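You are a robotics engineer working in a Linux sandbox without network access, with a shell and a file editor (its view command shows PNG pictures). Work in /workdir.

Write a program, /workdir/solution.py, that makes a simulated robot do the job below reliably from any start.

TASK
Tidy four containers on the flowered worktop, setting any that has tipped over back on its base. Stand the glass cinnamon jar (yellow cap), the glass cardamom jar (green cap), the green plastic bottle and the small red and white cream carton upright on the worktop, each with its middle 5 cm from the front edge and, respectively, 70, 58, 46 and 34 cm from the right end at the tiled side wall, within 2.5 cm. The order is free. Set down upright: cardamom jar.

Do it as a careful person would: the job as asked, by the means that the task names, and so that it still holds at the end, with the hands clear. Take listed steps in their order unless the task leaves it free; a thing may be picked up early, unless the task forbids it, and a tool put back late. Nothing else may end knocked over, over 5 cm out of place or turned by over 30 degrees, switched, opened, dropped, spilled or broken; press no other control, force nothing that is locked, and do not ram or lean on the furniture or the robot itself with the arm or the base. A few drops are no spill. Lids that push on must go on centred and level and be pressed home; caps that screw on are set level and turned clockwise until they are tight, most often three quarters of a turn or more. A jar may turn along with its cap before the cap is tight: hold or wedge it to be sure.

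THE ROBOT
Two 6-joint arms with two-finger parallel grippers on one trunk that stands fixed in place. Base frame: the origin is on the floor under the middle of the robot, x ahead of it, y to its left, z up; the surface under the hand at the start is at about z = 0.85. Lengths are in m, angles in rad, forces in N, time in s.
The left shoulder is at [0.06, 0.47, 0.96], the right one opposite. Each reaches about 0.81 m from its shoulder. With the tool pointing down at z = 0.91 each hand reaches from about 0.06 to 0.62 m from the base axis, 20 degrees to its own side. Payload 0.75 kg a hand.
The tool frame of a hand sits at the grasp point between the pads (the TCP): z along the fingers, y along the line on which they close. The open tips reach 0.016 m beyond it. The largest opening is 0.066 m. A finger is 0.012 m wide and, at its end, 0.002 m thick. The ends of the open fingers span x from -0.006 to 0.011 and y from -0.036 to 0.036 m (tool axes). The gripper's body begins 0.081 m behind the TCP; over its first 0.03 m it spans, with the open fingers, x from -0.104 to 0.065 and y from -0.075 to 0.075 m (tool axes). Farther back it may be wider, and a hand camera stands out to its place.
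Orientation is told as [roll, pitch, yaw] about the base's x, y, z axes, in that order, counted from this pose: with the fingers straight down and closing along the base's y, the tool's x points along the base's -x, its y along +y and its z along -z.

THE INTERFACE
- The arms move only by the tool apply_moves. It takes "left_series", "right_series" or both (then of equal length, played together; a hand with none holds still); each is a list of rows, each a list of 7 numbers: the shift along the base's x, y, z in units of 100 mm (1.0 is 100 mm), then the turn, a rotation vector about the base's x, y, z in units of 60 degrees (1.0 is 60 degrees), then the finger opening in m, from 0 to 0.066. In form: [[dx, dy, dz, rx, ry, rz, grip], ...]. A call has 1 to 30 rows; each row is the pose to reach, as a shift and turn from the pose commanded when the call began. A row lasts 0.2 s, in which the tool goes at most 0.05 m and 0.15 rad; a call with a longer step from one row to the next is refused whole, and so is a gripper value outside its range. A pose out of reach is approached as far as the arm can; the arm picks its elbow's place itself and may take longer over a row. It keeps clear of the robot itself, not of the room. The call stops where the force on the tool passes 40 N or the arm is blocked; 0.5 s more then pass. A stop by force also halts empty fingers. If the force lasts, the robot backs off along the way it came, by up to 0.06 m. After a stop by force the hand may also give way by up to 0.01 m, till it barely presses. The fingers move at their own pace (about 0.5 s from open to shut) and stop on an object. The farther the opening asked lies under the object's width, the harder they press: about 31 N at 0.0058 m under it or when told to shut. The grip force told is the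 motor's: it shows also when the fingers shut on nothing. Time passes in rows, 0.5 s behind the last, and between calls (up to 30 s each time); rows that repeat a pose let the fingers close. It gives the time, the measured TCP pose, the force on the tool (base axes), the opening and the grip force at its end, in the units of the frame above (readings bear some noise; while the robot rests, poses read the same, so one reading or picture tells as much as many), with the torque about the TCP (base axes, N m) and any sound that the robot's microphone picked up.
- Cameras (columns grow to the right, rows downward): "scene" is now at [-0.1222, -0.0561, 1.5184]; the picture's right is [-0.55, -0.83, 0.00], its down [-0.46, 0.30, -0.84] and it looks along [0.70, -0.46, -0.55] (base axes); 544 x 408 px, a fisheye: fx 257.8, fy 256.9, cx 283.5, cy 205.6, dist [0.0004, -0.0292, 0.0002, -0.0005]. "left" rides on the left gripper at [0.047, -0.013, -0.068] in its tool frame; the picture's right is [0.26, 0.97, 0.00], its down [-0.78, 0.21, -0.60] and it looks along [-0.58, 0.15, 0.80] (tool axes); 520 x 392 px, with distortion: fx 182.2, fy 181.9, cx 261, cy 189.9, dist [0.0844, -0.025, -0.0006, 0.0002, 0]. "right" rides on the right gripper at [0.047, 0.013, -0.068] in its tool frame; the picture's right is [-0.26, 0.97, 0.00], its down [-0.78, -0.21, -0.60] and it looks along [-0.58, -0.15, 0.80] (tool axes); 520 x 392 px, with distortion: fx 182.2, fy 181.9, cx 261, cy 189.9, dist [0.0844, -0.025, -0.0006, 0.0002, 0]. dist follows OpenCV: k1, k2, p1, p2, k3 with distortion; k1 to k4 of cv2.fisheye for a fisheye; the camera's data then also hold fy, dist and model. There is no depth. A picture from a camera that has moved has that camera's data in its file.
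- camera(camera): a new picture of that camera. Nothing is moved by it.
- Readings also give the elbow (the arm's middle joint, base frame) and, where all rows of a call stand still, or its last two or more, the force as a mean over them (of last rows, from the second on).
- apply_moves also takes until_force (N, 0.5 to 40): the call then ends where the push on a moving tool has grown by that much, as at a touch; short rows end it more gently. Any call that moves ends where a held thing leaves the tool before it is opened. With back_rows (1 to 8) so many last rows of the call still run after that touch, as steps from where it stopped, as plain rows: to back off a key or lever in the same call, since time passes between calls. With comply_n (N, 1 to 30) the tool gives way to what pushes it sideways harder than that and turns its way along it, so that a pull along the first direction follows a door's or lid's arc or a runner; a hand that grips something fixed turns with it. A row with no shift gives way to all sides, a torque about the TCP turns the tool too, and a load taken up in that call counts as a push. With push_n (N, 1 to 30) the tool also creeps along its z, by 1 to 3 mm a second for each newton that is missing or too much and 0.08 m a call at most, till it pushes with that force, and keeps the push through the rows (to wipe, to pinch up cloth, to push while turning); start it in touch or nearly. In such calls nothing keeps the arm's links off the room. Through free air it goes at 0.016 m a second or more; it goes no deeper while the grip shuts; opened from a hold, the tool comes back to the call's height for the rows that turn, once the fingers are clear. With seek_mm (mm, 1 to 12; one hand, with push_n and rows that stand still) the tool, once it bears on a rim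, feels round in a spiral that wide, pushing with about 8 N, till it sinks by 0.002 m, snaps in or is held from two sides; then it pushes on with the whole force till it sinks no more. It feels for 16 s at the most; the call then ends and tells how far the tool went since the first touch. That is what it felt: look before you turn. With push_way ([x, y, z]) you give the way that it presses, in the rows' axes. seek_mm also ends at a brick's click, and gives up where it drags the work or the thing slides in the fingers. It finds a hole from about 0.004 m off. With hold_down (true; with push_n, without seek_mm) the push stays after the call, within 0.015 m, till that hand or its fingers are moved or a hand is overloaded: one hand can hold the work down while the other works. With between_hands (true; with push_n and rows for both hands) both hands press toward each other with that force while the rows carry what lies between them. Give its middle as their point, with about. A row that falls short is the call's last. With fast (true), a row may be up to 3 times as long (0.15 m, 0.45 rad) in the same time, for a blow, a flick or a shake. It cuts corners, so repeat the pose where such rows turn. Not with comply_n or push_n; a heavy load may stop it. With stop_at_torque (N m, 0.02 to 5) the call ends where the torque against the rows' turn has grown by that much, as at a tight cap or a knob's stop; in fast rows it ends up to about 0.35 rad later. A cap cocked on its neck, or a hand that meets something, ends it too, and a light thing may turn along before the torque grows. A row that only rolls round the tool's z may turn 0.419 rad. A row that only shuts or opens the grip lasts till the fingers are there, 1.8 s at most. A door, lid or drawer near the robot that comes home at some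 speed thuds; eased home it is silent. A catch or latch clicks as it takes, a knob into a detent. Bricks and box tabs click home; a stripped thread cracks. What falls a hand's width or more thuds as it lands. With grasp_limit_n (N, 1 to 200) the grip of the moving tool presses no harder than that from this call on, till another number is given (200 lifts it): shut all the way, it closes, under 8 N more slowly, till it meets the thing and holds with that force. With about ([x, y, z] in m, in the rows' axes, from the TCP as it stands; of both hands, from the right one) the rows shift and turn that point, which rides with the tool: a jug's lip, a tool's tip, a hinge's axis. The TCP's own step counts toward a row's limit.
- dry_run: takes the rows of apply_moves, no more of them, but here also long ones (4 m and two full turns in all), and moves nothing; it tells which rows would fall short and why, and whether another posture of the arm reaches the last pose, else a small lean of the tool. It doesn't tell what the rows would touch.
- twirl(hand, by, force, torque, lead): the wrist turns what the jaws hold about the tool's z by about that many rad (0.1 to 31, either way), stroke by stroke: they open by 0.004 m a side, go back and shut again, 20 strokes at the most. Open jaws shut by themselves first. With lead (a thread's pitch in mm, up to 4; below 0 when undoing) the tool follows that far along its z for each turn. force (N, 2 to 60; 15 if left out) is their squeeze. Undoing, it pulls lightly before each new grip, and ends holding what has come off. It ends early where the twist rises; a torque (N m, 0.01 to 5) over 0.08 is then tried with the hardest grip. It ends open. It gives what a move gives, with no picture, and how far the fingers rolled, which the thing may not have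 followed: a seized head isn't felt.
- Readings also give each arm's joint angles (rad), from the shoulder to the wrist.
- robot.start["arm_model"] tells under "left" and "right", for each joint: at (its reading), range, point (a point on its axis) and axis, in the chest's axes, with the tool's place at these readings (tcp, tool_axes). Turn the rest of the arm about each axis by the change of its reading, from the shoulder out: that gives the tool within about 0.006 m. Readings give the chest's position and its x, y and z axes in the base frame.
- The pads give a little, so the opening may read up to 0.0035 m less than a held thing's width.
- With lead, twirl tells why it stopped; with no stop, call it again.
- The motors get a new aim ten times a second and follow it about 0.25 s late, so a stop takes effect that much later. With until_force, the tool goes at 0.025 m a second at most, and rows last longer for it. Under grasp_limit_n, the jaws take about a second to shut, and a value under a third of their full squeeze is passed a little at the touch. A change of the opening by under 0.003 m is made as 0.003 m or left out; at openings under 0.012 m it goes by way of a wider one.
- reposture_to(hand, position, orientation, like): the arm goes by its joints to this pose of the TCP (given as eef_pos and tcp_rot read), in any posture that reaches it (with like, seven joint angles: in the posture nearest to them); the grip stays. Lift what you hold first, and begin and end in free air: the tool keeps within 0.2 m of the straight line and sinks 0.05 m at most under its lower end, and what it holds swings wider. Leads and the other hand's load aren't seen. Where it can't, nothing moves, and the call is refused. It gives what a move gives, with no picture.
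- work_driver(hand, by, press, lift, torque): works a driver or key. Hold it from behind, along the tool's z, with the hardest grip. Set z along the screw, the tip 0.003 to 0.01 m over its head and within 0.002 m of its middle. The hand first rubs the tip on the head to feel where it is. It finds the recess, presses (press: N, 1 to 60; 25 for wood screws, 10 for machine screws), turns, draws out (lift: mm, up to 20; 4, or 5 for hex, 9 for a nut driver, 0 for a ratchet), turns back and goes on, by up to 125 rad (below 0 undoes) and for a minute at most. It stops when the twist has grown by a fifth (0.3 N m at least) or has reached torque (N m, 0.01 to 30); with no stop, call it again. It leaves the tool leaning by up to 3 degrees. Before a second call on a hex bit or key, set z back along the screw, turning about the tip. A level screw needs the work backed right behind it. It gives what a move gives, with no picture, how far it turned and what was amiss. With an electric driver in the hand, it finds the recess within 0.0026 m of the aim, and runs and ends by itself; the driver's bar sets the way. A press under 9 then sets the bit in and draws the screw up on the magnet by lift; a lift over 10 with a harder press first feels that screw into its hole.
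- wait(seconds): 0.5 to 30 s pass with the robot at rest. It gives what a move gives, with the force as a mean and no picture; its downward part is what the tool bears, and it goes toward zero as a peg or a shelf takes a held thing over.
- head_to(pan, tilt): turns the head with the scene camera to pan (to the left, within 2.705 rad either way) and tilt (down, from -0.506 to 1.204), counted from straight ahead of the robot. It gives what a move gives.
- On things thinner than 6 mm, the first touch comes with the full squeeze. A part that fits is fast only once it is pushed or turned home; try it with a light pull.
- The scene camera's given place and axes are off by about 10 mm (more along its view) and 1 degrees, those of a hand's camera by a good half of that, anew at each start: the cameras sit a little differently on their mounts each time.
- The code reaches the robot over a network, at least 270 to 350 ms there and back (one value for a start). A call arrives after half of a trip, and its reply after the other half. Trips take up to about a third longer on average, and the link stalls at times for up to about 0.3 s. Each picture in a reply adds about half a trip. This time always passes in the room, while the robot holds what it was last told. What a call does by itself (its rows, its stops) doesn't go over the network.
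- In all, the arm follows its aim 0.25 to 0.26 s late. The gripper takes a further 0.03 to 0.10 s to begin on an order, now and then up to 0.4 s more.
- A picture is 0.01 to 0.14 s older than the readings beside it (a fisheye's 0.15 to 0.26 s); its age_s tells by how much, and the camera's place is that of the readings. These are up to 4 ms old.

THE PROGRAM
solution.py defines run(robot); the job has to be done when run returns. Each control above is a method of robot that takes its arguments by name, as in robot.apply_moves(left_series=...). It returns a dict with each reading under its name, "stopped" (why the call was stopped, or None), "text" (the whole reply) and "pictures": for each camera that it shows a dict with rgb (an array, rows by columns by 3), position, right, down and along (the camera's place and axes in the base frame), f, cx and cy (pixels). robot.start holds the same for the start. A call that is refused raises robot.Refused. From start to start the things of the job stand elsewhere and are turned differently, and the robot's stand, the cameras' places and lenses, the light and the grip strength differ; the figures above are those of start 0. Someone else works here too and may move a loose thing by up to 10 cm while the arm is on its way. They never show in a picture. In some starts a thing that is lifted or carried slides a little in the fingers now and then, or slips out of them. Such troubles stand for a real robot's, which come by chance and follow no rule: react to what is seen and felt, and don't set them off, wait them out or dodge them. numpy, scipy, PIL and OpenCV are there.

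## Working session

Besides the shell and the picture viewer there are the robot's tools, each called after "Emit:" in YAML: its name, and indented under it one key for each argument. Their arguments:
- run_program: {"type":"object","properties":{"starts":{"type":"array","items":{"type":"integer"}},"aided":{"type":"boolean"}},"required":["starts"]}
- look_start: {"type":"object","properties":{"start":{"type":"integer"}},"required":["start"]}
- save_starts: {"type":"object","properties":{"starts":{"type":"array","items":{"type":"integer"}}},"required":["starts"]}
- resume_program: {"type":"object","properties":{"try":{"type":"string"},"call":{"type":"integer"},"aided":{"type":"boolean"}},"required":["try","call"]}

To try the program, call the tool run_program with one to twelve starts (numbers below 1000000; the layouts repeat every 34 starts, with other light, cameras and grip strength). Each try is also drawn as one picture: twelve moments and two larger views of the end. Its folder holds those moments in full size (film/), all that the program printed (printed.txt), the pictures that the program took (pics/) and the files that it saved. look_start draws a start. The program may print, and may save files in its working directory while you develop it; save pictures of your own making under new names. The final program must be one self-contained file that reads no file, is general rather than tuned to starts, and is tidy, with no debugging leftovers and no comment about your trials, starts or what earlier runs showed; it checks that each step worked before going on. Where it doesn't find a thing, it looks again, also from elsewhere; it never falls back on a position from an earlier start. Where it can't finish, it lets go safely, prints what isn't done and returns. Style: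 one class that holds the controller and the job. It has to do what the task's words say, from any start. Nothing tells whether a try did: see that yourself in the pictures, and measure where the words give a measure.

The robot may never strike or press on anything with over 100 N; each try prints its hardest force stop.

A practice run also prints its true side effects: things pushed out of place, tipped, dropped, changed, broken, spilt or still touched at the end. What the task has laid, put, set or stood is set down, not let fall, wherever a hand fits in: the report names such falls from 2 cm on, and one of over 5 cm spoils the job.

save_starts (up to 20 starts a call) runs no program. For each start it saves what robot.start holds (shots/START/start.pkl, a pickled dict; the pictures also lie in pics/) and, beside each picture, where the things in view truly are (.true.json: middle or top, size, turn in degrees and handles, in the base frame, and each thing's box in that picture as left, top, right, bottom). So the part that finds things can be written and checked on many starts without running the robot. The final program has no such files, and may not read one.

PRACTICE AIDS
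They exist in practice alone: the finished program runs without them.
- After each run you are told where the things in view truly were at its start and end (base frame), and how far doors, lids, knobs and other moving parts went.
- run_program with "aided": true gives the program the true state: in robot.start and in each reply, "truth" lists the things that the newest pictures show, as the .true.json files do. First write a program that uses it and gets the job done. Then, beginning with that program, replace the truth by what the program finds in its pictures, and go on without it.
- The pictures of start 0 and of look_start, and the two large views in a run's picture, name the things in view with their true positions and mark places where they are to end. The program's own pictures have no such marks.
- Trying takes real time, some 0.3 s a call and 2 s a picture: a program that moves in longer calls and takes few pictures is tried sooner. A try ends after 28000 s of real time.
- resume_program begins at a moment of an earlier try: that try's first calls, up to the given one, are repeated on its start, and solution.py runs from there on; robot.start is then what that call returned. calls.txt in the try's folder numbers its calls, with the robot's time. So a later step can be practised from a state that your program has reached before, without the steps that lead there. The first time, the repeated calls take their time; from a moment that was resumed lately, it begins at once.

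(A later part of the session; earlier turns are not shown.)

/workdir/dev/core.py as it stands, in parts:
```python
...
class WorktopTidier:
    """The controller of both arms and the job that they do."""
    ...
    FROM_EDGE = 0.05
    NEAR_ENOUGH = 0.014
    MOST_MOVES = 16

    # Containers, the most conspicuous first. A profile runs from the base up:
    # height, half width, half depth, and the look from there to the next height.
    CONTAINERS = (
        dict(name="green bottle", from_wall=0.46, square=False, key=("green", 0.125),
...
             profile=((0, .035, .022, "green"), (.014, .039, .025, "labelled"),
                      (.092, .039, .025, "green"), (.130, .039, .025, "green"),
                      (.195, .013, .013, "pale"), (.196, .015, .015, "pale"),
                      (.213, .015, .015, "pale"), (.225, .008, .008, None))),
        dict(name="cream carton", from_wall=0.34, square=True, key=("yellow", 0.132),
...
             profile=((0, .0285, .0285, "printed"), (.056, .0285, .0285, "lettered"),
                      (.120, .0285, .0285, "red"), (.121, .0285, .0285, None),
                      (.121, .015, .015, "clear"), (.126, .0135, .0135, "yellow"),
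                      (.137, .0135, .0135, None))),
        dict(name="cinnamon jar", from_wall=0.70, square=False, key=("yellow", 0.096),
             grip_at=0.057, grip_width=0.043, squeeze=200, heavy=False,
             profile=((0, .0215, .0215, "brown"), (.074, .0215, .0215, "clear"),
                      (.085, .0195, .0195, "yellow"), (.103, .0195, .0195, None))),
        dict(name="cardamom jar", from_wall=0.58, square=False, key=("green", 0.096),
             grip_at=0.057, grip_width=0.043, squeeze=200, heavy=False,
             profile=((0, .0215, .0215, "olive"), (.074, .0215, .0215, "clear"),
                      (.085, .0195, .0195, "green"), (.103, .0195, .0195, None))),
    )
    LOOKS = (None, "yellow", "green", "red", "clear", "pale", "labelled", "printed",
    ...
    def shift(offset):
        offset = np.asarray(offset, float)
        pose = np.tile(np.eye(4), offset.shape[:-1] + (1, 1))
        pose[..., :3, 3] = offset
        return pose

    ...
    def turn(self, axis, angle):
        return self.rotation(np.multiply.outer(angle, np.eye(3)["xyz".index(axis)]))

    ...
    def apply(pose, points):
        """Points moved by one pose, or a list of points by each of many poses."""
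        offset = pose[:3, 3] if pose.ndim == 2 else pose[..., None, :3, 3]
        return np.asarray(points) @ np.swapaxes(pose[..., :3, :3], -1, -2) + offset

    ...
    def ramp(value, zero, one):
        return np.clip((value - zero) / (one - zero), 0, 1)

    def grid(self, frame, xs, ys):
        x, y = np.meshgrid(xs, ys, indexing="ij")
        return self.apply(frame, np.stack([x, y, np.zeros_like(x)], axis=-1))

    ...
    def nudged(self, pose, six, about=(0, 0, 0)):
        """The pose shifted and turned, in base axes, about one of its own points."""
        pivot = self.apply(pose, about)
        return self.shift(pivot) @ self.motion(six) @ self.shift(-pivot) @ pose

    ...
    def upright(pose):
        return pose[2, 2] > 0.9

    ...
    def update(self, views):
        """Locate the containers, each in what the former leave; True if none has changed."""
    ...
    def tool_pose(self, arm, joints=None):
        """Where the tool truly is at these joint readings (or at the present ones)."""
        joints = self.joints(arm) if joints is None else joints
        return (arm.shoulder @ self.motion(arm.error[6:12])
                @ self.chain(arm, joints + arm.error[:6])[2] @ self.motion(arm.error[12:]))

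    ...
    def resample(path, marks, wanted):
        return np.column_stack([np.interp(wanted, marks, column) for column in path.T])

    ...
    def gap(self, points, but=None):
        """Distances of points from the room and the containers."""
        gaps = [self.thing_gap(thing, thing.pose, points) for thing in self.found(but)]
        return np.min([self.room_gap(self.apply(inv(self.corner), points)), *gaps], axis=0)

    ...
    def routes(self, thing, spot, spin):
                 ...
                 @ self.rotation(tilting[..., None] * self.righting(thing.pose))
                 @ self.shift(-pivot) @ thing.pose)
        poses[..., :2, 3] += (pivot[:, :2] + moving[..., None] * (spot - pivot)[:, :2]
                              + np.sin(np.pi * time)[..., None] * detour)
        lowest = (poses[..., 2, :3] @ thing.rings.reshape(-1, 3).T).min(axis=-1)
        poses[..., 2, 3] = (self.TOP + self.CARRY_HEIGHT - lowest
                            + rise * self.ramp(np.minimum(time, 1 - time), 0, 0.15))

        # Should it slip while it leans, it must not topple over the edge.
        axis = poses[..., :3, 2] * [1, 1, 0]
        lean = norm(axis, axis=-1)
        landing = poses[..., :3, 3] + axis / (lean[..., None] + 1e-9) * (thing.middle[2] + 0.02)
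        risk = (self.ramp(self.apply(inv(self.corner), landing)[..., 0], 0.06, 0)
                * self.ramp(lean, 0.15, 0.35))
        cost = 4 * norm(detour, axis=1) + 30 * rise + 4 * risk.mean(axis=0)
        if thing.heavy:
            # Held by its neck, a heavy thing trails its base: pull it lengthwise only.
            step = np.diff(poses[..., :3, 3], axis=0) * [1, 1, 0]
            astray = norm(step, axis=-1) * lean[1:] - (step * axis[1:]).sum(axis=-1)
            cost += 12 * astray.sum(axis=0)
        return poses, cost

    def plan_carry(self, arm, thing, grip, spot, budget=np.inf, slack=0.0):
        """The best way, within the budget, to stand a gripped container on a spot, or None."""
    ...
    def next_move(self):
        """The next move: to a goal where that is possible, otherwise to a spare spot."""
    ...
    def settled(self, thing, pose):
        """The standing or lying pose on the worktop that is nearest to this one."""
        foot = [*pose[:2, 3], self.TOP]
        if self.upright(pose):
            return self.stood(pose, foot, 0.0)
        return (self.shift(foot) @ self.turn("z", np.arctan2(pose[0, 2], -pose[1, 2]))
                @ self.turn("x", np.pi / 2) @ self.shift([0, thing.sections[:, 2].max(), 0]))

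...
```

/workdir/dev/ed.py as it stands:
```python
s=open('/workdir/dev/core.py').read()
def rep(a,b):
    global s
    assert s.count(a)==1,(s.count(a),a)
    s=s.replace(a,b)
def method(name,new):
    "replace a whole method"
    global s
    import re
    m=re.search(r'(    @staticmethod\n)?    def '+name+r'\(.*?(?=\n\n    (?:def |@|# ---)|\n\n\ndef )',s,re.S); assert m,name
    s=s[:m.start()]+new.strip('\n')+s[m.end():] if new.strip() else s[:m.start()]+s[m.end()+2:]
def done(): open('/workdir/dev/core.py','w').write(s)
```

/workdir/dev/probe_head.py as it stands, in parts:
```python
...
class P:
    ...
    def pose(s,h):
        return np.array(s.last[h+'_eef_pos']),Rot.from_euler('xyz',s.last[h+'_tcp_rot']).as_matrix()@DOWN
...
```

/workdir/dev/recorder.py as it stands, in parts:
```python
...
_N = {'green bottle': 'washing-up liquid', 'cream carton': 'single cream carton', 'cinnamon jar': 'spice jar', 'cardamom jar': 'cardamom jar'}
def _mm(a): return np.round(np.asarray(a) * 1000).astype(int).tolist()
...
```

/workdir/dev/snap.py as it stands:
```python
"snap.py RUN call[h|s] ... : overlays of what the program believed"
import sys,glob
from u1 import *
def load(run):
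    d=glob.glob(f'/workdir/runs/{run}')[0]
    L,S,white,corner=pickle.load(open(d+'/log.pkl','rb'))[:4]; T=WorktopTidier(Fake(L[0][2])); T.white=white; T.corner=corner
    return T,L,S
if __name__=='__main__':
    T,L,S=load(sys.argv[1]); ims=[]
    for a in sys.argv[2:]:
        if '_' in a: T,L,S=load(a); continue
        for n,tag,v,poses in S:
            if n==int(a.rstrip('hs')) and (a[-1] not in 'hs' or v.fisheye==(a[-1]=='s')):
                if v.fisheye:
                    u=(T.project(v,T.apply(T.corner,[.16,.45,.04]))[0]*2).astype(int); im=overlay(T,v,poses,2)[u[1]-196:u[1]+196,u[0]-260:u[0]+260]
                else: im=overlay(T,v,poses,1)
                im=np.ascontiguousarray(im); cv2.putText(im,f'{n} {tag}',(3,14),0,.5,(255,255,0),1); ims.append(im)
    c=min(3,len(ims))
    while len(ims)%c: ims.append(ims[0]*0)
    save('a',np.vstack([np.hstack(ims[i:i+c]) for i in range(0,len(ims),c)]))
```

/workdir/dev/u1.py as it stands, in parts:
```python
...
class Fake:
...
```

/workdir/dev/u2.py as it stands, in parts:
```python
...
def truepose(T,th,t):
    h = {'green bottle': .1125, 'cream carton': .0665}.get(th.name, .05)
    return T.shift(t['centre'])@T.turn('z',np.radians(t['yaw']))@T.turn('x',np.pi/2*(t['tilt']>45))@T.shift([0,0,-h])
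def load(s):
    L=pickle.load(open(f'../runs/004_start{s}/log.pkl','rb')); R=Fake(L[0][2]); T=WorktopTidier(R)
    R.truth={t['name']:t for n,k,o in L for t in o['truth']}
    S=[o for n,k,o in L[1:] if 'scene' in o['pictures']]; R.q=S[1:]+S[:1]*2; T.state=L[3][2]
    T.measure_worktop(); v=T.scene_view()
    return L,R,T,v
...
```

View /workdir/v/a.png

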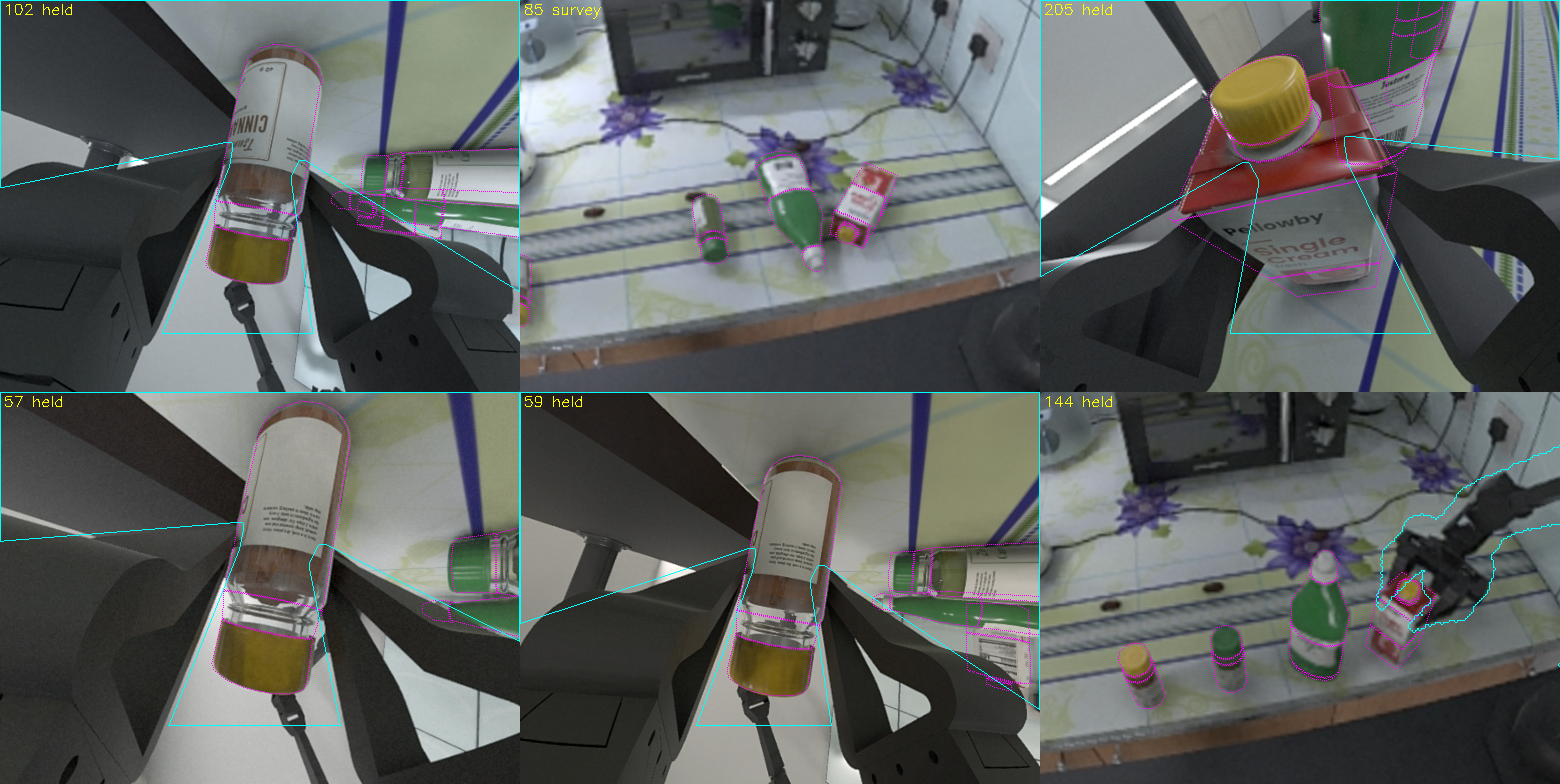

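```bash
cd /workdir/dev; python3 - <<'E'
from ed import *
rep('''        # Should it slip while it leans, it must not topple over the edge.
        axis = poses[..., :3, 2] * [1, 1, 0]
        lean = norm(axis, axis=-1)
        landing = poses[..., :3, 3] + axis / (lean[..., None] + 1e-9) * (thing.middle[2] + 0.02)
        risk = (self.ramp(self.apply(inv(self.corner), landing)[..., 0], 0.06, 0)
                * self.ramp(lean, 0.15, 0.35))
        cost = 4 * norm(detour, axis=1) + 30 * rise + 4 * risk.mean(axis=0)
        if thing.heavy:
            # Held by its neck, a heavy thing trails its base: pull it lengthwise only.
            step = np.diff(poses[..., :3, 3], axis=0) * [1, 1, 0]
            astray = norm(step, axis=-1) * lean[1:] - (step * axis[1:]).sum(axis=-1)
            cost += 12 * astray.sum(axis=0)
        return poses, cost
''','''        return poses, 4 * norm(detour, axis=1) + 30 * rise + self.hazard(thing, poses)

    def hazard(self, thing, poses):
        """The cost of ways on which a container that slips could go over the edge."""
        poses = inv(self.corner) @ poses
        foot, axis = poses[..., :2, 3], poses[..., :2, 2]
        lean = norm(axis, axis=-1)
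        forward, aside = np.moveaxis(axis, -1, 0) / (lean + 1e-9)
        landing = foot[..., 0] + forward * (thing.middle[2] + 0.02) - thing.rolls * abs(aside)
        cost = 3 * (self.ramp(landing, 0.06, -0.02) * self.ramp(lean, 0.15, 0.35)).mean(axis=0)
        if thing.heavy:
            # Held by its neck, a heavy thing trails its base: pull it lengthwise only.
            step = np.diff(foot, axis=0)
            cost += 12 * (norm(step, axis=-1) * lean[1:] - (step * axis[1:]).sum(axis=-1)).sum(0)
        return cost
''')
s2=None
import ed
ed.s=ed.s.replace("squeeze=200, heavy=True,","squeeze=200, heavy=True, rolls=0.0,").replace("squeeze=15, heavy=False,","squeeze=15, heavy=False, rolls=0.0,").replace("squeeze=200, heavy=False,","squeeze=200, heavy=False, rolls=0.1,")
done()
E
cat > plan_test.py <<'E'
from snap import *
import json
from u2 import truepose
exec(open('recorder.py').read())
def world(s):
    T=WorktopTidier(Fake(pickle.load(open(f'../shots/{s}/start.pkl','rb')))); tr={}
    for f in glob.glob(f'../shots/{s}/**/*.true.json',recursive=True):
        j=json.load(open(f)); tr.update({t['name']:t for t in (j if isinstance(j,list) else j['things'])})
    w=tr['front worktop']; w=w.get('top') or w.get('centre'); T.corner=T.shift([w[0]-.125,w[1]-.92,.85])
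    T.cells = T.grid(T.corner, np.arange(0, 0.49, T.CELL), np.arange(0, 1.15, T.CELL)); c=T.cells-T.corner[:3,3]
    dark=sum(np.hypot((c[...,0]-x)/.009,(c[...,1]-y)/.016)<1 for x,y in ((.22,.75),(.22,.58),(.301,.38)))>0
    T.litter=T.CELL*cv2.distanceTransform((~dark).astype(np.uint8),cv2.DIST_L2,3)
    for th,d in zip(T.things,((.158,.379,.025),(.22,.2,.0665),(.141,.722,.0215),(.14,.568,.0215))):
        th.goal=T.apply(T.corner,[.05,th.from_wall,0]); th.pose=truepose(T,th,tr.get(_N[th.name]) or dict(centre=T.apply(T.corner,d),yaw=-90,tilt=0 if th.square else 90))
    for a in T.arms: a.sightings=[0,0]
    return T
def skin(T,th,p):
    h=th.sections[:,0]; return T.apply(p,T.resample(th.rings.reshape(len(h),-1),h,np.linspace(0,h[-1],12)).reshape(-1,3))
def shove(T,th,rng,drop):
    for _ in range(200):
        a=rng.uniform(0,7); d=rng.uniform(.03,.1); p=th.pose
        if drop:
            p=T.settled(th,p@T.turn('x',1.5*T.upright(p))); d=rng.uniform(0,.12)
        p=T.nudged(p,np.r_[d*np.cos(a),d*np.sin(a),0,0,0,rng.normal(0,.9 if drop else .1)],th.middle)
        if T.gap(skin(T,th,p),th).min()>.002 and T.apply(inv(T.corner)@p,th.middle)[0]>.03: th.pose=p; return
def trial(seed,verbose=False):
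    rng=np.random.default_rng(seed); s=[*range(34),34,68][seed%36]; T=world(s); out=[]; mode=seed//36%3; when=rng.integers(4); t0=time.process_time()
    for i in range(9):
        m=T.next_move()
        if m and mode and i==when: shove(T,m.thing,rng,mode==2); out.append('*'); m=T.next_move()
        if not m: break
        if verbose: print([ (t.name[:5],_mm(T.apply(inv(T.corner)@t.pose,t.middle)),round(np.degrees(np.arctan2(t.pose[1,0],t.pose[0,0])))) for t in T.things])
        c=T.plan_carry(m.arm,m.thing,m.grip,m.spot); m.thing.pose=T.settled(m.thing,T.tool_pose(m.arm,c.path[-1])@inv(m.grip))
        out.append(f"{m.thing.name[:3]}{m.arm.side[0].upper()}{np.degrees(np.arccos(-m.grip[2,2])):.0f}{'' if m.spot is m.thing.goal else 's'}:{m.cost:.1f}")
    left=[(t.name[:5],_mm(T.apply(inv(T.corner)@t.pose,t.middle)),round(np.degrees(np.arctan2(t.pose[1,0],t.pose[0,0])))) for t in T.things if not T.done(t)]
    return T,f"{seed} L{s} "+' '.join(out)+f" cpu{time.process_time()-t0:.0f}"+(f' STUCK {left} {T.corner[:2,3]}' if left else '')
if __name__=='__main__':
    for seed in range(*map(int,sys.argv[1:4])): print(trial(seed)[1],flush=True)
E
export OMP_NUM_THREADS=1 OPENBLAS_NUM_THREADS=1; (python3 plan_test.py 0 108 2 > p0.txt 2>&1 & python3 plan_test.py 1 108 2 > p1.txt 2>&1; wait); sort -n p0.txt p1.txt > p.txt; wc -l p.txt; head -4 p.txt; grep -E 'STUCK|s:|:[3-9]\.|:1[0-9]\.|Error' p.txt
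```

```text
108 p.txt
0 L0 cinL45:0.2 carR45:0.3 greR45:1.3 creR75:1.2 cpu1
1 L1 cinL45:0.2 carR45:0.3 greR45:0.5 creR0:0.2 cpu0
2 L2 cinL45:0.2 carR45:0.3 greR45:0.5 creR0:0.2 cpu1
3 L3 cinL40:0.4 carR45:0.2 greR45:0.9 creR0:0.2 cpu1
10 L10 cinL40:0.5 carR45:0.6 greR45:3.1 creR0:0.2 cpu72
51 L15 cinL40:0.5 * greR45:0.7 creR0:0.2 carR75:7.7 cpu2
80 L8 cinL45:0.2 carR45:0.3 greR45:0.5 * cpu1 STUCK [('cream', [372, 207, 28], 31)] [ 0.22 -0.62]
87 L15 cinL40:0.5 carR45:0.6 * creR0:0.4 cpu3 STUCK [('green', [173, 437, 25], -8)] [ 0.27 -0.62]
92 L20 cinL40:0.5 * greR45:2.1 creR20:0.2 carL55:6.5 cpu21
101 L29 cinL45:0.2 * greR45:0.5 creR0:0.2 cpu1 STUCK [('carda', [81, 610, 21], -106)] [ 0.22 -0.62]
103 L31 cinL45:0.2 carR45:0.3 * creR0:0.2 greR85:5.3 cpu7
```

```bash
cd /workdir; ls; ls dev; wc dev/core.py; cat dev/build.sh
```

```text
dev
mont.py
pics
runs
shots
solution.py
start0
tab.py
tab2.py
tr.sh
v
build.sh
calls.py
core.py
core_v1.py
ed.py
geo.py
holds.pkl
lag.py
p.txt
p0.txt
p1.txt
plan_test.py
probe_head.py
recorder.py
reg.pkl
snap.py
t1.py
t2.py
t3.py
t4.py
t5.py
t6.py
t7.py
t8.py
t9.py
u1.py
u2.py
u3.py
u4.py
u5.py
u6.py
u7.py
u8.py
u9.py
 1316  7539 68020 dev/core.py
#!/bin/bash
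cd /workdir/dev; if [ "$1" = final ]; then cp core.py ../solution.py; else cat core.py recorder.py $1 > ../solution.py; fi
```

```bash
cd /workdir; sed -n 1,420p dev/core.py
```

```text
"""Stand four containers in a row along the front edge of the flowered worktop.

The head camera is calibrated by turning the head. It measures the worktop's
corner and draws a map of the cloth. Hand pictures are matched to that map,
which tells where the hands truly are. The containers are found by fitting
coloured shapes to the pictures. Each one is gripped, righted just above the
worktop, lowered until it bears, let go and measured again.

Poses are 4 x 4 matrices in the base frame; lengths are in m, angles in rad.
"""
import itertools
from types import SimpleNamespace as Record

import cv2
import numpy as np
from numpy.linalg import inv, norm
from scipy.ndimage import gaussian_filter1d, map_coordinates
from scipy.optimize import least_squares, minimize
from scipy.spatial.transform import Rotation


class WorktopTidier:
    """The controller of both arms and the job that they do."""

    # The job. Places on the worktop count from its front right corner.
    TOP = 0.85
    FROM_EDGE = 0.05
    NEAR_ENOUGH = 0.014
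    MOST_MOVES = 16

    # Containers, the most conspicuous first. A profile runs from the base up:
    # height, half width, half depth, and the look from there to the next height.
    CONTAINERS = (
        dict(name="green bottle", from_wall=0.46, square=False, key=("green", 0.125),
             grip_at=0.202, grip_width=0.030, squeeze=200, heavy=True, rolls=0.0,
             profile=((0, .035, .022, "green"), (.014, .039, .025, "labelled"),
                      (.092, .039, .025, "green"), (.130, .039, .025, "green"),
                      (.195, .013, .013, "pale"), (.196, .015, .015, "pale"),
                      (.213, .015, .015, "pale"), (.225, .008, .008, None))),
        dict(name="cream carton", from_wall=0.34, square=True, key=("yellow", 0.132),
             grip_at=0.088, grip_width=0.057, squeeze=15, heavy=False, rolls=0.0,
             profile=((0, .0285, .0285, "printed"), (.056, .0285, .0285, "lettered"),
                      (.120, .0285, .0285, "red"), (.121, .0285, .0285, None),
                      (.121, .015, .015, "clear"), (.126, .0135, .0135, "yellow"),
                      (.137, .0135, .0135, None))),
        dict(name="cinnamon jar", from_wall=0.70, square=False, key=("yellow", 0.096),
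             grip_at=0.057, grip_width=0.043, squeeze=200, heavy=False, rolls=0.1,
             profile=((0, .0215, .0215, "brown"), (.074, .0215, .0215, "clear"),
                      (.085, .0195, .0195, "yellow"), (.103, .0195, .0195, None))),
        dict(name="cardamom jar", from_wall=0.58, square=False, key=("green", 0.096),
             grip_at=0.057, grip_width=0.043, squeeze=200, heavy=False, rolls=0.1,
             profile=((0, .0215, .0215, "olive"), (.074, .0215, .0215, "clear"),
                      (.085, .0195, .0195, "green"), (.103, .0195, .0195, None))),
    )
    LOOKS = (None, "yellow", "green", "red", "clear", "pale", "labelled", "printed",
             "lettered", "brown", "olive")
    VIVID = np.isin(LOOKS, ("yellow", "green", "red"))

    # Boxes (two corners, from the worktop's corner) that the arms stay out of.
    KEEP_OUT = np.array([
        [[-1.0, -1.0, -1.0], [1.0, 0.0, 2.0]],     # side wall
        [[0.48, -1.0, -1.0], [1.0, 3.0, 0.29]],    # microwave and the back row
        [[0.28, 0.85, -1.0], [1.0, 3.0, 0.35]],    # blender and crockery
        [[0.33, -1.0, -1.0], [1.0, 0.06, 0.21]],   # plugs and their leads
    ])
    CELL = 0.002          # of the map of the cloth
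    LITTER_HEIGHT = 0.016

    # Joints: heading, upper arm from the vertical, elbow bend, forearm roll, wrist
    # bend, tool roll. A nearly straight elbow would read its friction as a great force.
    JOINT_LOW = np.array([-2.3, -1.3, 0.50, -2.9, 0.20, -2.98])
    JOINT_HIGH = np.array([2.3, 1.35, 2.70, 2.9, 2.15, 2.98])
    JOINT_EASE = np.array([0.2, 0.2, 0.45, 0.3, 0.25, 0.2])
    PARKED = np.array([0.0, -0.45, 1.25, 0.0, 1.35, 0.0])
    # Where a hand looks from: ahead of, inward of and above its shoulder; lean and roll.
    LOOKOUTS = ((.24, .20, .16, .25, 0.0), (.31, .22, .11, -.1, -.8), (.22, .37, .05, .1, -.2),
                (.20, .36, .16, -.2, .9))
    TOOL_DOWN = np.diag([-1.0, 1.0, -1.0, 1.0])
    OPEN = 0.066
    PAD = (0.002, 0.0, 0.003)          # middle of the pads, tool frame
    FREE, LADEN, GENTLE = (0.04, 0.12), (0.012, 0.06), (0.008, 0.04)    # m and rad a row
    HOVER, NEAR = 0.085, 0.045         # stops on the way to a grip
    CARRY_HEIGHT = 0.012
    LEAST_GAP, EASY_GAP = 0.004, 0.03

    # The hand in its tool frame; for a finger, y counts outward from its pad.
    FINGER_OUTLINE = np.array([[.016, .0156, -.0155], [.0101, 0, .016],
                               [-.0002, 0, .016], [-.0188, .0052, -.0355]])
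    FINGER_BALLS = np.array([
        [x, y, z, radius] for xs, y, z, radius in (
            ((.001, .009), .0015, .0145, .0015), ((-.001, .009), .004, .004, .004),
            ((-.003, .009), .008, -.012, .007), ((-.007, .009), .015, -.032, .012),
            ((-.008, .008), .023, -.055, .019), ((-.012, .012), .021, -.080, .021))
        for x in xs])
    BODY_BALLS = np.array(
        [[x, y, -.102, .022] for x in (-.018, .018) for y in (-.045, -.015, .015, .045)]
        + [[0, 0, -.135, .04], [0, 0, -.17, .04], [-.05, 0, -.125, .025],
           [-.083, 0, -.115, .03], [.035, 0, -.10, .018]])

    def __init__(self, robot):
        self.robot = robot
        self.state = robot.start
        self.random = np.random.default_rng(0)
        self.arms = [self.make_arm(side) for side in ("right", "left")]
        self.things = [self.make_thing(spec) for spec in self.CONTAINERS]
        self.head_mount = np.eye(4)
        self.white = {}
        self.corner = None
        self.in_doubt = True
        self.cells = self.cloth_sum = self.cloth_weight = self.litter = None

    def make_arm(self, side):
        model = self.state["arm_model"][side]
        points = np.array([*np.array(model["point"])[[1, 3, 5]], model["tcp"]])
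        camera = self.make_view(self.state["pictures"][side])
        camera.pose = inv(self.read_pose(side)) @ camera.pose
        return Record(side=side, shoulder=self.shift(points[0] + self.state["chest position"]),
                      links=norm(np.diff(points, axis=0), axis=1), camera=camera,
                      mount=None, error=np.zeros(18), sightings=[], lag=np.zeros(6),
                      grip=self.OPEN, held=None, hold=None)

    def make_thing(self, spec):
        thing = Record(**spec, pose=None, goal=None, failures=0)
        thing.sections = np.array([section[:3] for section in thing.profile])
        thing.looks = [self.LOOKS.index(section[3]) for section in thing.profile[:-1]]
        angles = np.linspace(0, 2 * np.pi, 16, endpoint=False)
        circle = np.column_stack([np.cos(angles), np.sin(angles)])
        body = circle / abs(circle).max(axis=1, keepdims=True) if thing.square else circle
        thing.rings = np.array([[[x * wide, y * deep, height]
                                 for x, y in (body if wide > 0.02 else circle)]
                                for height, wide, deep in thing.sections])
        thing.middle = np.array([0, 0, thing.sections[-1, 0] / 2])
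        return thing

    # ------------------------------------------------------------------ geometry

    @staticmethod
    def shift(offset):
        offset = np.asarray(offset, float)
        pose = np.tile(np.eye(4), offset.shape[:-1] + (1, 1))
        pose[..., :3, 3] = offset
        return pose

    @staticmethod
    def rotation(vector):
        vector = np.asarray(vector, float)
        pose = np.tile(np.eye(4), (vector.size // 3, 1, 1))
        pose[:, :3, :3] = Rotation.from_rotvec(vector.reshape(-1, 3)).as_matrix()
        return pose.reshape(vector.shape[:-1] + (4, 4))

    def turn(self, axis, angle):
        return self.rotation(np.multiply.outer(angle, np.eye(3)["xyz".index(axis)]))

    def motion(self, six):
        """The pose given by a shift and a rotation vector."""
        return self.shift(six[:3]) @ self.rotation(six[3:])

    @staticmethod
    def difference(pose, origin):
        """Shift and rotation vector, in base axes, that lead from origin to pose."""
        turn = pose[..., :3, :3] @ np.swapaxes(origin[..., :3, :3], -1, -2)
        return np.concatenate([pose[..., :3, 3] - origin[..., :3, 3],
                               Rotation.from_matrix(turn).as_rotvec()], axis=-1)

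    @staticmethod
    def apply(pose, points):
        """Points moved by one pose, or a list of points by each of many poses."""
        offset = pose[:3, 3] if pose.ndim == 2 else pose[..., None, :3, 3]
        return np.asarray(points) @ np.swapaxes(pose[..., :3, :3], -1, -2) + offset

    @staticmethod
    def ramp(value, zero, one):
        return np.clip((value - zero) / (one - zero), 0, 1)

    def grid(self, frame, xs, ys):
        x, y = np.meshgrid(xs, ys, indexing="ij")
        return self.apply(frame, np.stack([x, y, np.zeros_like(x)], axis=-1))

    # ------------------------------------------------------------------- cameras

    def make_view(self, picture):
        pose = self.shift(picture["position"])
        axes = np.column_stack([picture[axis] for axis in ("right", "down", "along")])
        pose[:3, :3] = Rotation.from_matrix(axes).as_matrix()
        fisheye = picture.get("model") == "fisheye"
        return Record(rgb=picture["rgb"], pose=pose, fisheye=fisheye, zoom=4 if fisheye else 1,
                      focal=np.array([picture["f"], picture.get("fy", picture["f"])]),
                      centre=np.array([picture["cx"], picture["cy"]]),
                      dist=np.array(picture.get("dist", np.zeros(5)), float))

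    @staticmethod
    def placed(view, pose):
        return Record(**{**vars(view), "pose": pose})

    @staticmethod
    def project(view, points):
        """Pixels of points, and whether they lie in the picture."""
        x, y, z = np.moveaxis((points - view.pose[:3, 3]) @ view.pose[:3, :3], -1, 0)
        k, off_axis = view.dist, np.hypot(x, y) + 1e-12
        angle = np.arctan2(off_axis, z)
        if view.fisheye:
            s = angle ** 2
            gain = angle * (1 + s * (k[0] + s * (k[1] + s * (k[2] + s * k[3])))) / off_axis
            x, y = x * gain, y * gain
        else:
            z = np.maximum(z, off_axis / 1.9)
            x, y = x / z, y / z
            s = x * x + y * y
            gain = 1 + s * (k[0] + s * (k[1] + s * k[4])) + 2 * (k[2] * y + k[3] * x)
            x, y = x * gain + k[3] * s, y * gain + k[2] * s
        u, v = x * view.focal[0] + view.centre[0], y * view.focal[1] + view.centre[1]
        rows, columns = view.rgb.shape[:2]
        inside = (angle < 1.06) & (u >= 0) & (u <= columns - 1) & (v >= 0) & (v <= rows - 1)
        return np.stack([u, v], axis=-1), inside

    def on_level(self, view, pixels, height=0.0):
        """Where the rays of pixels meet the level at this height over the worktop."""
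        flat = ((np.asarray(pixels, float) - view.centre) / view.focal).reshape(-1, 1, 2)
        undistort = cv2.fisheye.undistortPoints if view.fisheye else cv2.undistortPoints
        flat = undistort(flat, np.eye(3), view.dist)[:, 0]
        rays = np.column_stack([flat, np.ones(len(flat))]) @ view.pose[:3, :3].T
        eye = view.pose[:3, 3]
        return eye + rays * (self.TOP + height - eye[2]) / np.minimum(rays[:, 2:], -1e-6)

    def sample(self, view, image, cells):
        """An image of the view spread over a grid of points, and where it is valid."""
        pixels, inside = self.project(view, cells)
        return cv2.remap(image, pixels.astype(np.float32), None, cv2.INTER_LINEAR), inside

    @staticmethod
    def blur(image, sigma):
        return cv2.GaussianBlur(image.astype(np.float32), (0, 0), sigma)

    @staticmethod
    def grow(mask, size):
        return cv2.dilate(mask.astype(np.uint8), np.ones((size, size), np.uint8)) > 0

    def photo(self, camera):
        return self.make_view(self.robot.camera(camera=camera)["pictures"][camera])

    def scene_view(self):
        """A new head picture, with the arms masked."""
        view = self.photo("scene")
        view.pose = view.pose @ self.head_mount
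        hidden = np.zeros(view.rgb.shape[:2], np.uint8)
        for arm in self.arms:
            centres, radii = self.balls(arm, self.joints(arm), self.opening(arm))
            sizes = view.focal[0] * radii / norm(centres - view.pose[:3, 3], axis=1)
            for (u, v), size in zip(self.project(view, centres)[0], sizes):
                cv2.circle(hidden, (round(u), round(v)), round(1.15 * size + 1), 1, -1)
        view.free = hidden == 0
        return self.read_colours(view, "scene")

    def hand_photo(self, arm):
        """A hand picture, taken once the arm has come to rest."""
        for _ in range(4):
            before = self.joints(arm)
            self.state = self.robot.wait(seconds=0.5)
            if abs(self.joints(arm) - before).max() < 0.004:
                break
        photo = self.photo(arm.side)
        photo.joints = self.solve_links(arm, inv(arm.shoulder) @ photo.pose @ inv(arm.camera.pose))
        return photo

    def hand_view(self, arm, photo):
        """A hand picture at the camera's true place, with the fingers masked."""
        view = self.placed(photo, self.tool_pose(arm, photo.joints) @ arm.mount)
        view.free = ~self.finger_mask(arm)
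        return self.read_colours(view, arm.side)

    def finger_outline(self, opening, side):
        return (self.FINGER_OUTLINE + [0, opening / 2, 0]) * [1, side, 1]

    def finger_mask(self, arm):
        view = self.placed(arm.camera, arm.mount)
        mask = np.zeros(view.rgb.shape[:2], np.uint8)
        for side in (-1, 1):
            a, b, c, d = self.project(view, self.finger_outline(self.opening(arm), side))[0]
            wedge = [b + 8 * (a - b), b, c, c + 8 * (d - c), view.centre + [side * 2000, 2000]]
            cv2.fillPoly(mask, [np.array(wedge, np.int32)], 1)
        mask[int(0.86 * len(mask)):] = 1
        return self.grow(mask, 7)

    def read_colours(self, view, camera):
        """Give the view, for each pixel and look, the evidence (-1 to 1) of that look."""
        if camera not in self.white:
            colours, inside = self.sample(view, view.rgb * view.free[..., None], self.cells)
            colours = colours[inside & (colours.min(axis=-1) > 0)]
            order = np.argsort(colours.min(axis=1))
            self.white[camera] = np.median(colours[order[len(order) // 2:]], axis=0)
        colour = (view.rgb / self.white[camera] + 0.03).astype(np.float32)
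        r, g, b = np.moveaxis(np.log(colour), -1, 0)
        redness, warmth, light = r - g, (r + g) / 2 - b, colour.max(axis=-1)
        ramp = self.ramp
        glare = 0.25 * ramp(light, .8, 1.15)
        yellow = (ramp(warmth + glare, .4, .75) * ramp(redness, .02, .14)
                  * ramp(warmth + glare - 2 * redness, 0, .2))
        green = ramp(redness, -.12, -.36) * ramp(warmth, -.08, .05) * ramp(warmth + redness, .3, .1)
        red = ramp(redness, .15, .5) * ramp(warmth, 0, .12) * (1 - yellow)
        brown = (ramp(redness, .07, .2) * ramp(redness, .7, .5) * ramp(warmth, .05, .17)
                 * ramp(light, .27, .36) * (1 - yellow))
        olive = (ramp(warmth, .1, .26) * ramp(warmth, .65, .5) * ramp(abs(redness + .08), .14, .06)
                 * ramp(light, .75, .58))
        pale = ramp(np.hypot(redness, warmth), .2, .08)
        stripe = ramp(warmth, .12, .22) * ramp(light, .62, .78) * ramp(redness, .08, .03)
        label = (ramp(abs(redness), .25, .15) * ramp(warmth, -.12, -.04) * (1 - stripe)
                 * (0.46 + 0.08 * ramp(light, .85, .65)))
        likeness = dict(
            yellow=yellow, green=green, red=red, pale=0.5 * pale, labelled=green + 0.55 * pale,
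            printed=red + 0.5 * np.maximum(pale, ramp(redness, .05, .15) * (1 - red)),
            lettered=0.55 * pale + 0.4 * ramp(redness, .05, .15) * (1 - pale) * (warmth > -.05),
            brown=np.maximum(brown, label), olive=np.maximum(olive, label))
        # The robot is grey: what is vivid within its mask lies in front of it or beside it.
        vivid = self.blur((yellow + green + red) * (light > 0.3), 1) > 0.6
        view.area = (view.free | vivid) * self.pixel_weight(view)
        view.evidence = np.stack([(2 * np.minimum(likeness.get(look, 0.5), 1) - 1) * view.area
                                  for look in self.LOOKS], axis=-1)
        view.dark = (light < 0.42) & (warmth > -0.05)
        return view

    def pixel_weight(self, view):
        """About the area, in cm^2, that a pixel covers; the blurred head camera counts less."""
        size = 100 * max(view.pose[2, 3] - self.TOP, 0.14) / view.focal[0]
        if view.fisheye:
            front = self.grid(self.corner, [-0.015, -0.25], np.linspace(0, 1.1, 12))
            cupboards = self.project(view, np.vstack([front[0], front[1, ::-1]]))[0]
            return cv2.fillPoly(np.full(view.free.shape, 0.6 * size ** 2),
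                                [cupboards.astype(np.int32)], 0)
        v, u = np.indices(view.rgb.shape[:2])
        slant = (np.hypot(u - view.centre[0], v - view.centre[1]) / view.focal[0]) ** 2
        return size ** 2 / (1 + slant)

    # --------------------------------------------------------------- calibration

    def measure_worktop(self):
        """Calibrate the head camera and find the worktop's corner; True if that worked."""
        for pan in (-0.2, -0.4, 0.0):
            views = []
            for aside, tilt in ((0.6, 0.9), (0, 0.35), (-0.7, 0.9), (0, 1.2), (0, 0.9)):
                self.robot.head_to(pan=pan + aside, tilt=tilt)
                views.append(self.photo("scene"))
            home = views.pop()
            rough = self.find_corner(home)
            if rough is not None:
                self.head_mount = self.fit_head_mount(home, views, rough)
                self.corner = self.find_corner(self.placed(home, home.pose @ self.head_mount))
            if self.corner is not None:
                self.cells = self.grid(self.corner, np.arange(0, 0.49, self.CELL),
                                       np.arange(0, 1.15, self.CELL))
                self.cloth_sum = np.zeros(self.cells.shape, np.float32)
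                self.cloth_weight = np.zeros(self.cells.shape[:2], np.float32)
                for thing in self.things:
                    thing.goal = self.apply(self.corner, [self.FROM_EDGE, thing.from_wall, 0])
                return True
        return False

    def find_corner(self, view):
        """The frame of the corner where the front edge meets the side wall, or None."""
        image = view.rgb.astype(np.float32) + 5
        xs, ys = np.arange(0.08, 0.65, 0.001), np.arange(-0.4, 0.3, 0.005)

        def frame(yaw):
            return self.shift([0, 0, self.TOP]) @ self.turn("z", yaw)

        def across(yaw):
            return np.median(self.sample(view, image, self.grid(frame(yaw), xs, ys))[0], axis=1)

        # The stripes run along the edge. Coming from the robot, the dark cupboards
        # give way to the slab's grey front, and that to the lighter cloth.
        yaw = max(np.arange(-0.2, 0.2, 0.0025), key=lambda a: np.diff(across(a), axis=0).var())
        colours = across(yaw)
        light = colours[:, 2] > 0.45 * np.percentile(colours[:, 2], 90)
        slab = np.argmax(np.convolve(light, np.ones(50), "valid") == 50)
        step = gaussian_filter1d(colours[:, 1], 2, order=1)
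        edge = xs[slab + 12 + np.argmax(step[slab + 12:slab + 32])]

        # The yellow stripes end at the wall, where there is a dark joint.
        ys = np.arange(-0.3, -1.0, -0.001)
        strip = self.grid(frame(yaw), edge + np.arange(0.01, 0.25, 0.002), ys)
        r, g, b = np.moveaxis(np.log(self.sample(view, image, strip)[0] + 1), -1, 0)
        stripes = np.argsort(np.median((r - b)[:, :250], axis=1))[-30:]
        yellow = np.percentile((r - b)[stripes], 70, axis=0)
        on_cloth, on_wall = np.percentile(yellow, [85, 25])
        end = np.argmax(np.cumsum(np.sign(yellow - (on_cloth + on_wall) / 2) + 0.3))
        if slab == 0 or on_cloth - on_wall < 0.1 or not 30 < end < len(ys) - 30:
            return None
        joint = gaussian_filter1d(np.median(g, axis=0), 3, order=2)
        wall = ys[end - 8 + np.argmax(joint[end - 8:end + 12])]
        return frame(yaw) @ self.shift([edge, wall, 0])

    def fit_head_mount(self, home, others, corner):
        """The camera's offset on the head that makes the cloth agree in all pictures."""
        cell, margin = 0.003, 0.1
        frame = corner @ self.shift([-margin, -margin, 0])
        cells = self.grid(frame, np.arange(0, 0.7, cell), np.arange(0, 1.6, cell))
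        spread = np.array([0.012, 0.012, 0.02, 0.02, 0.02, 0.02])

        def pattern(view):
            grey, inside = self.sample(view, np.log(view.rgb.mean(axis=-1) + 12), cells)
            detail = 128 + 250 * (self.blur(grey, 1) - self.blur(grey, 6))
            return np.clip(detail, 0, 255).astype(np.uint8), ~self.grow(~inside, 29)

        def pixels(view, spots):
            flat = np.column_stack([spots[:, ::-1] * cell, np.zeros(len(spots))])
            return self.project(view, self.apply(frame, flat))[0]

        def mounted(view, offset):
            return self.placed(view, view.pose @ self.motion(offset))

        def misfit(offset, matches):
            errors = [self.project(mounted(view, offset),
                                   self.on_level(mounted(home, offset), here))[0] - there
                      for view, here, there in matches]
            return np.append(np.concatenate(errors) / 0.2, offset / spread)

        bare = self.bare_cloth(self.apply(inv(corner), cells), 0.03)
        offset = np.zeros(6)
        for levels in (2, 1, 0):
            first, valid = pattern(mounted(home, offset))
            spots = cv2.goodFeaturesToTrack(first, 400, 0.002, 7, blockSize=9,
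```

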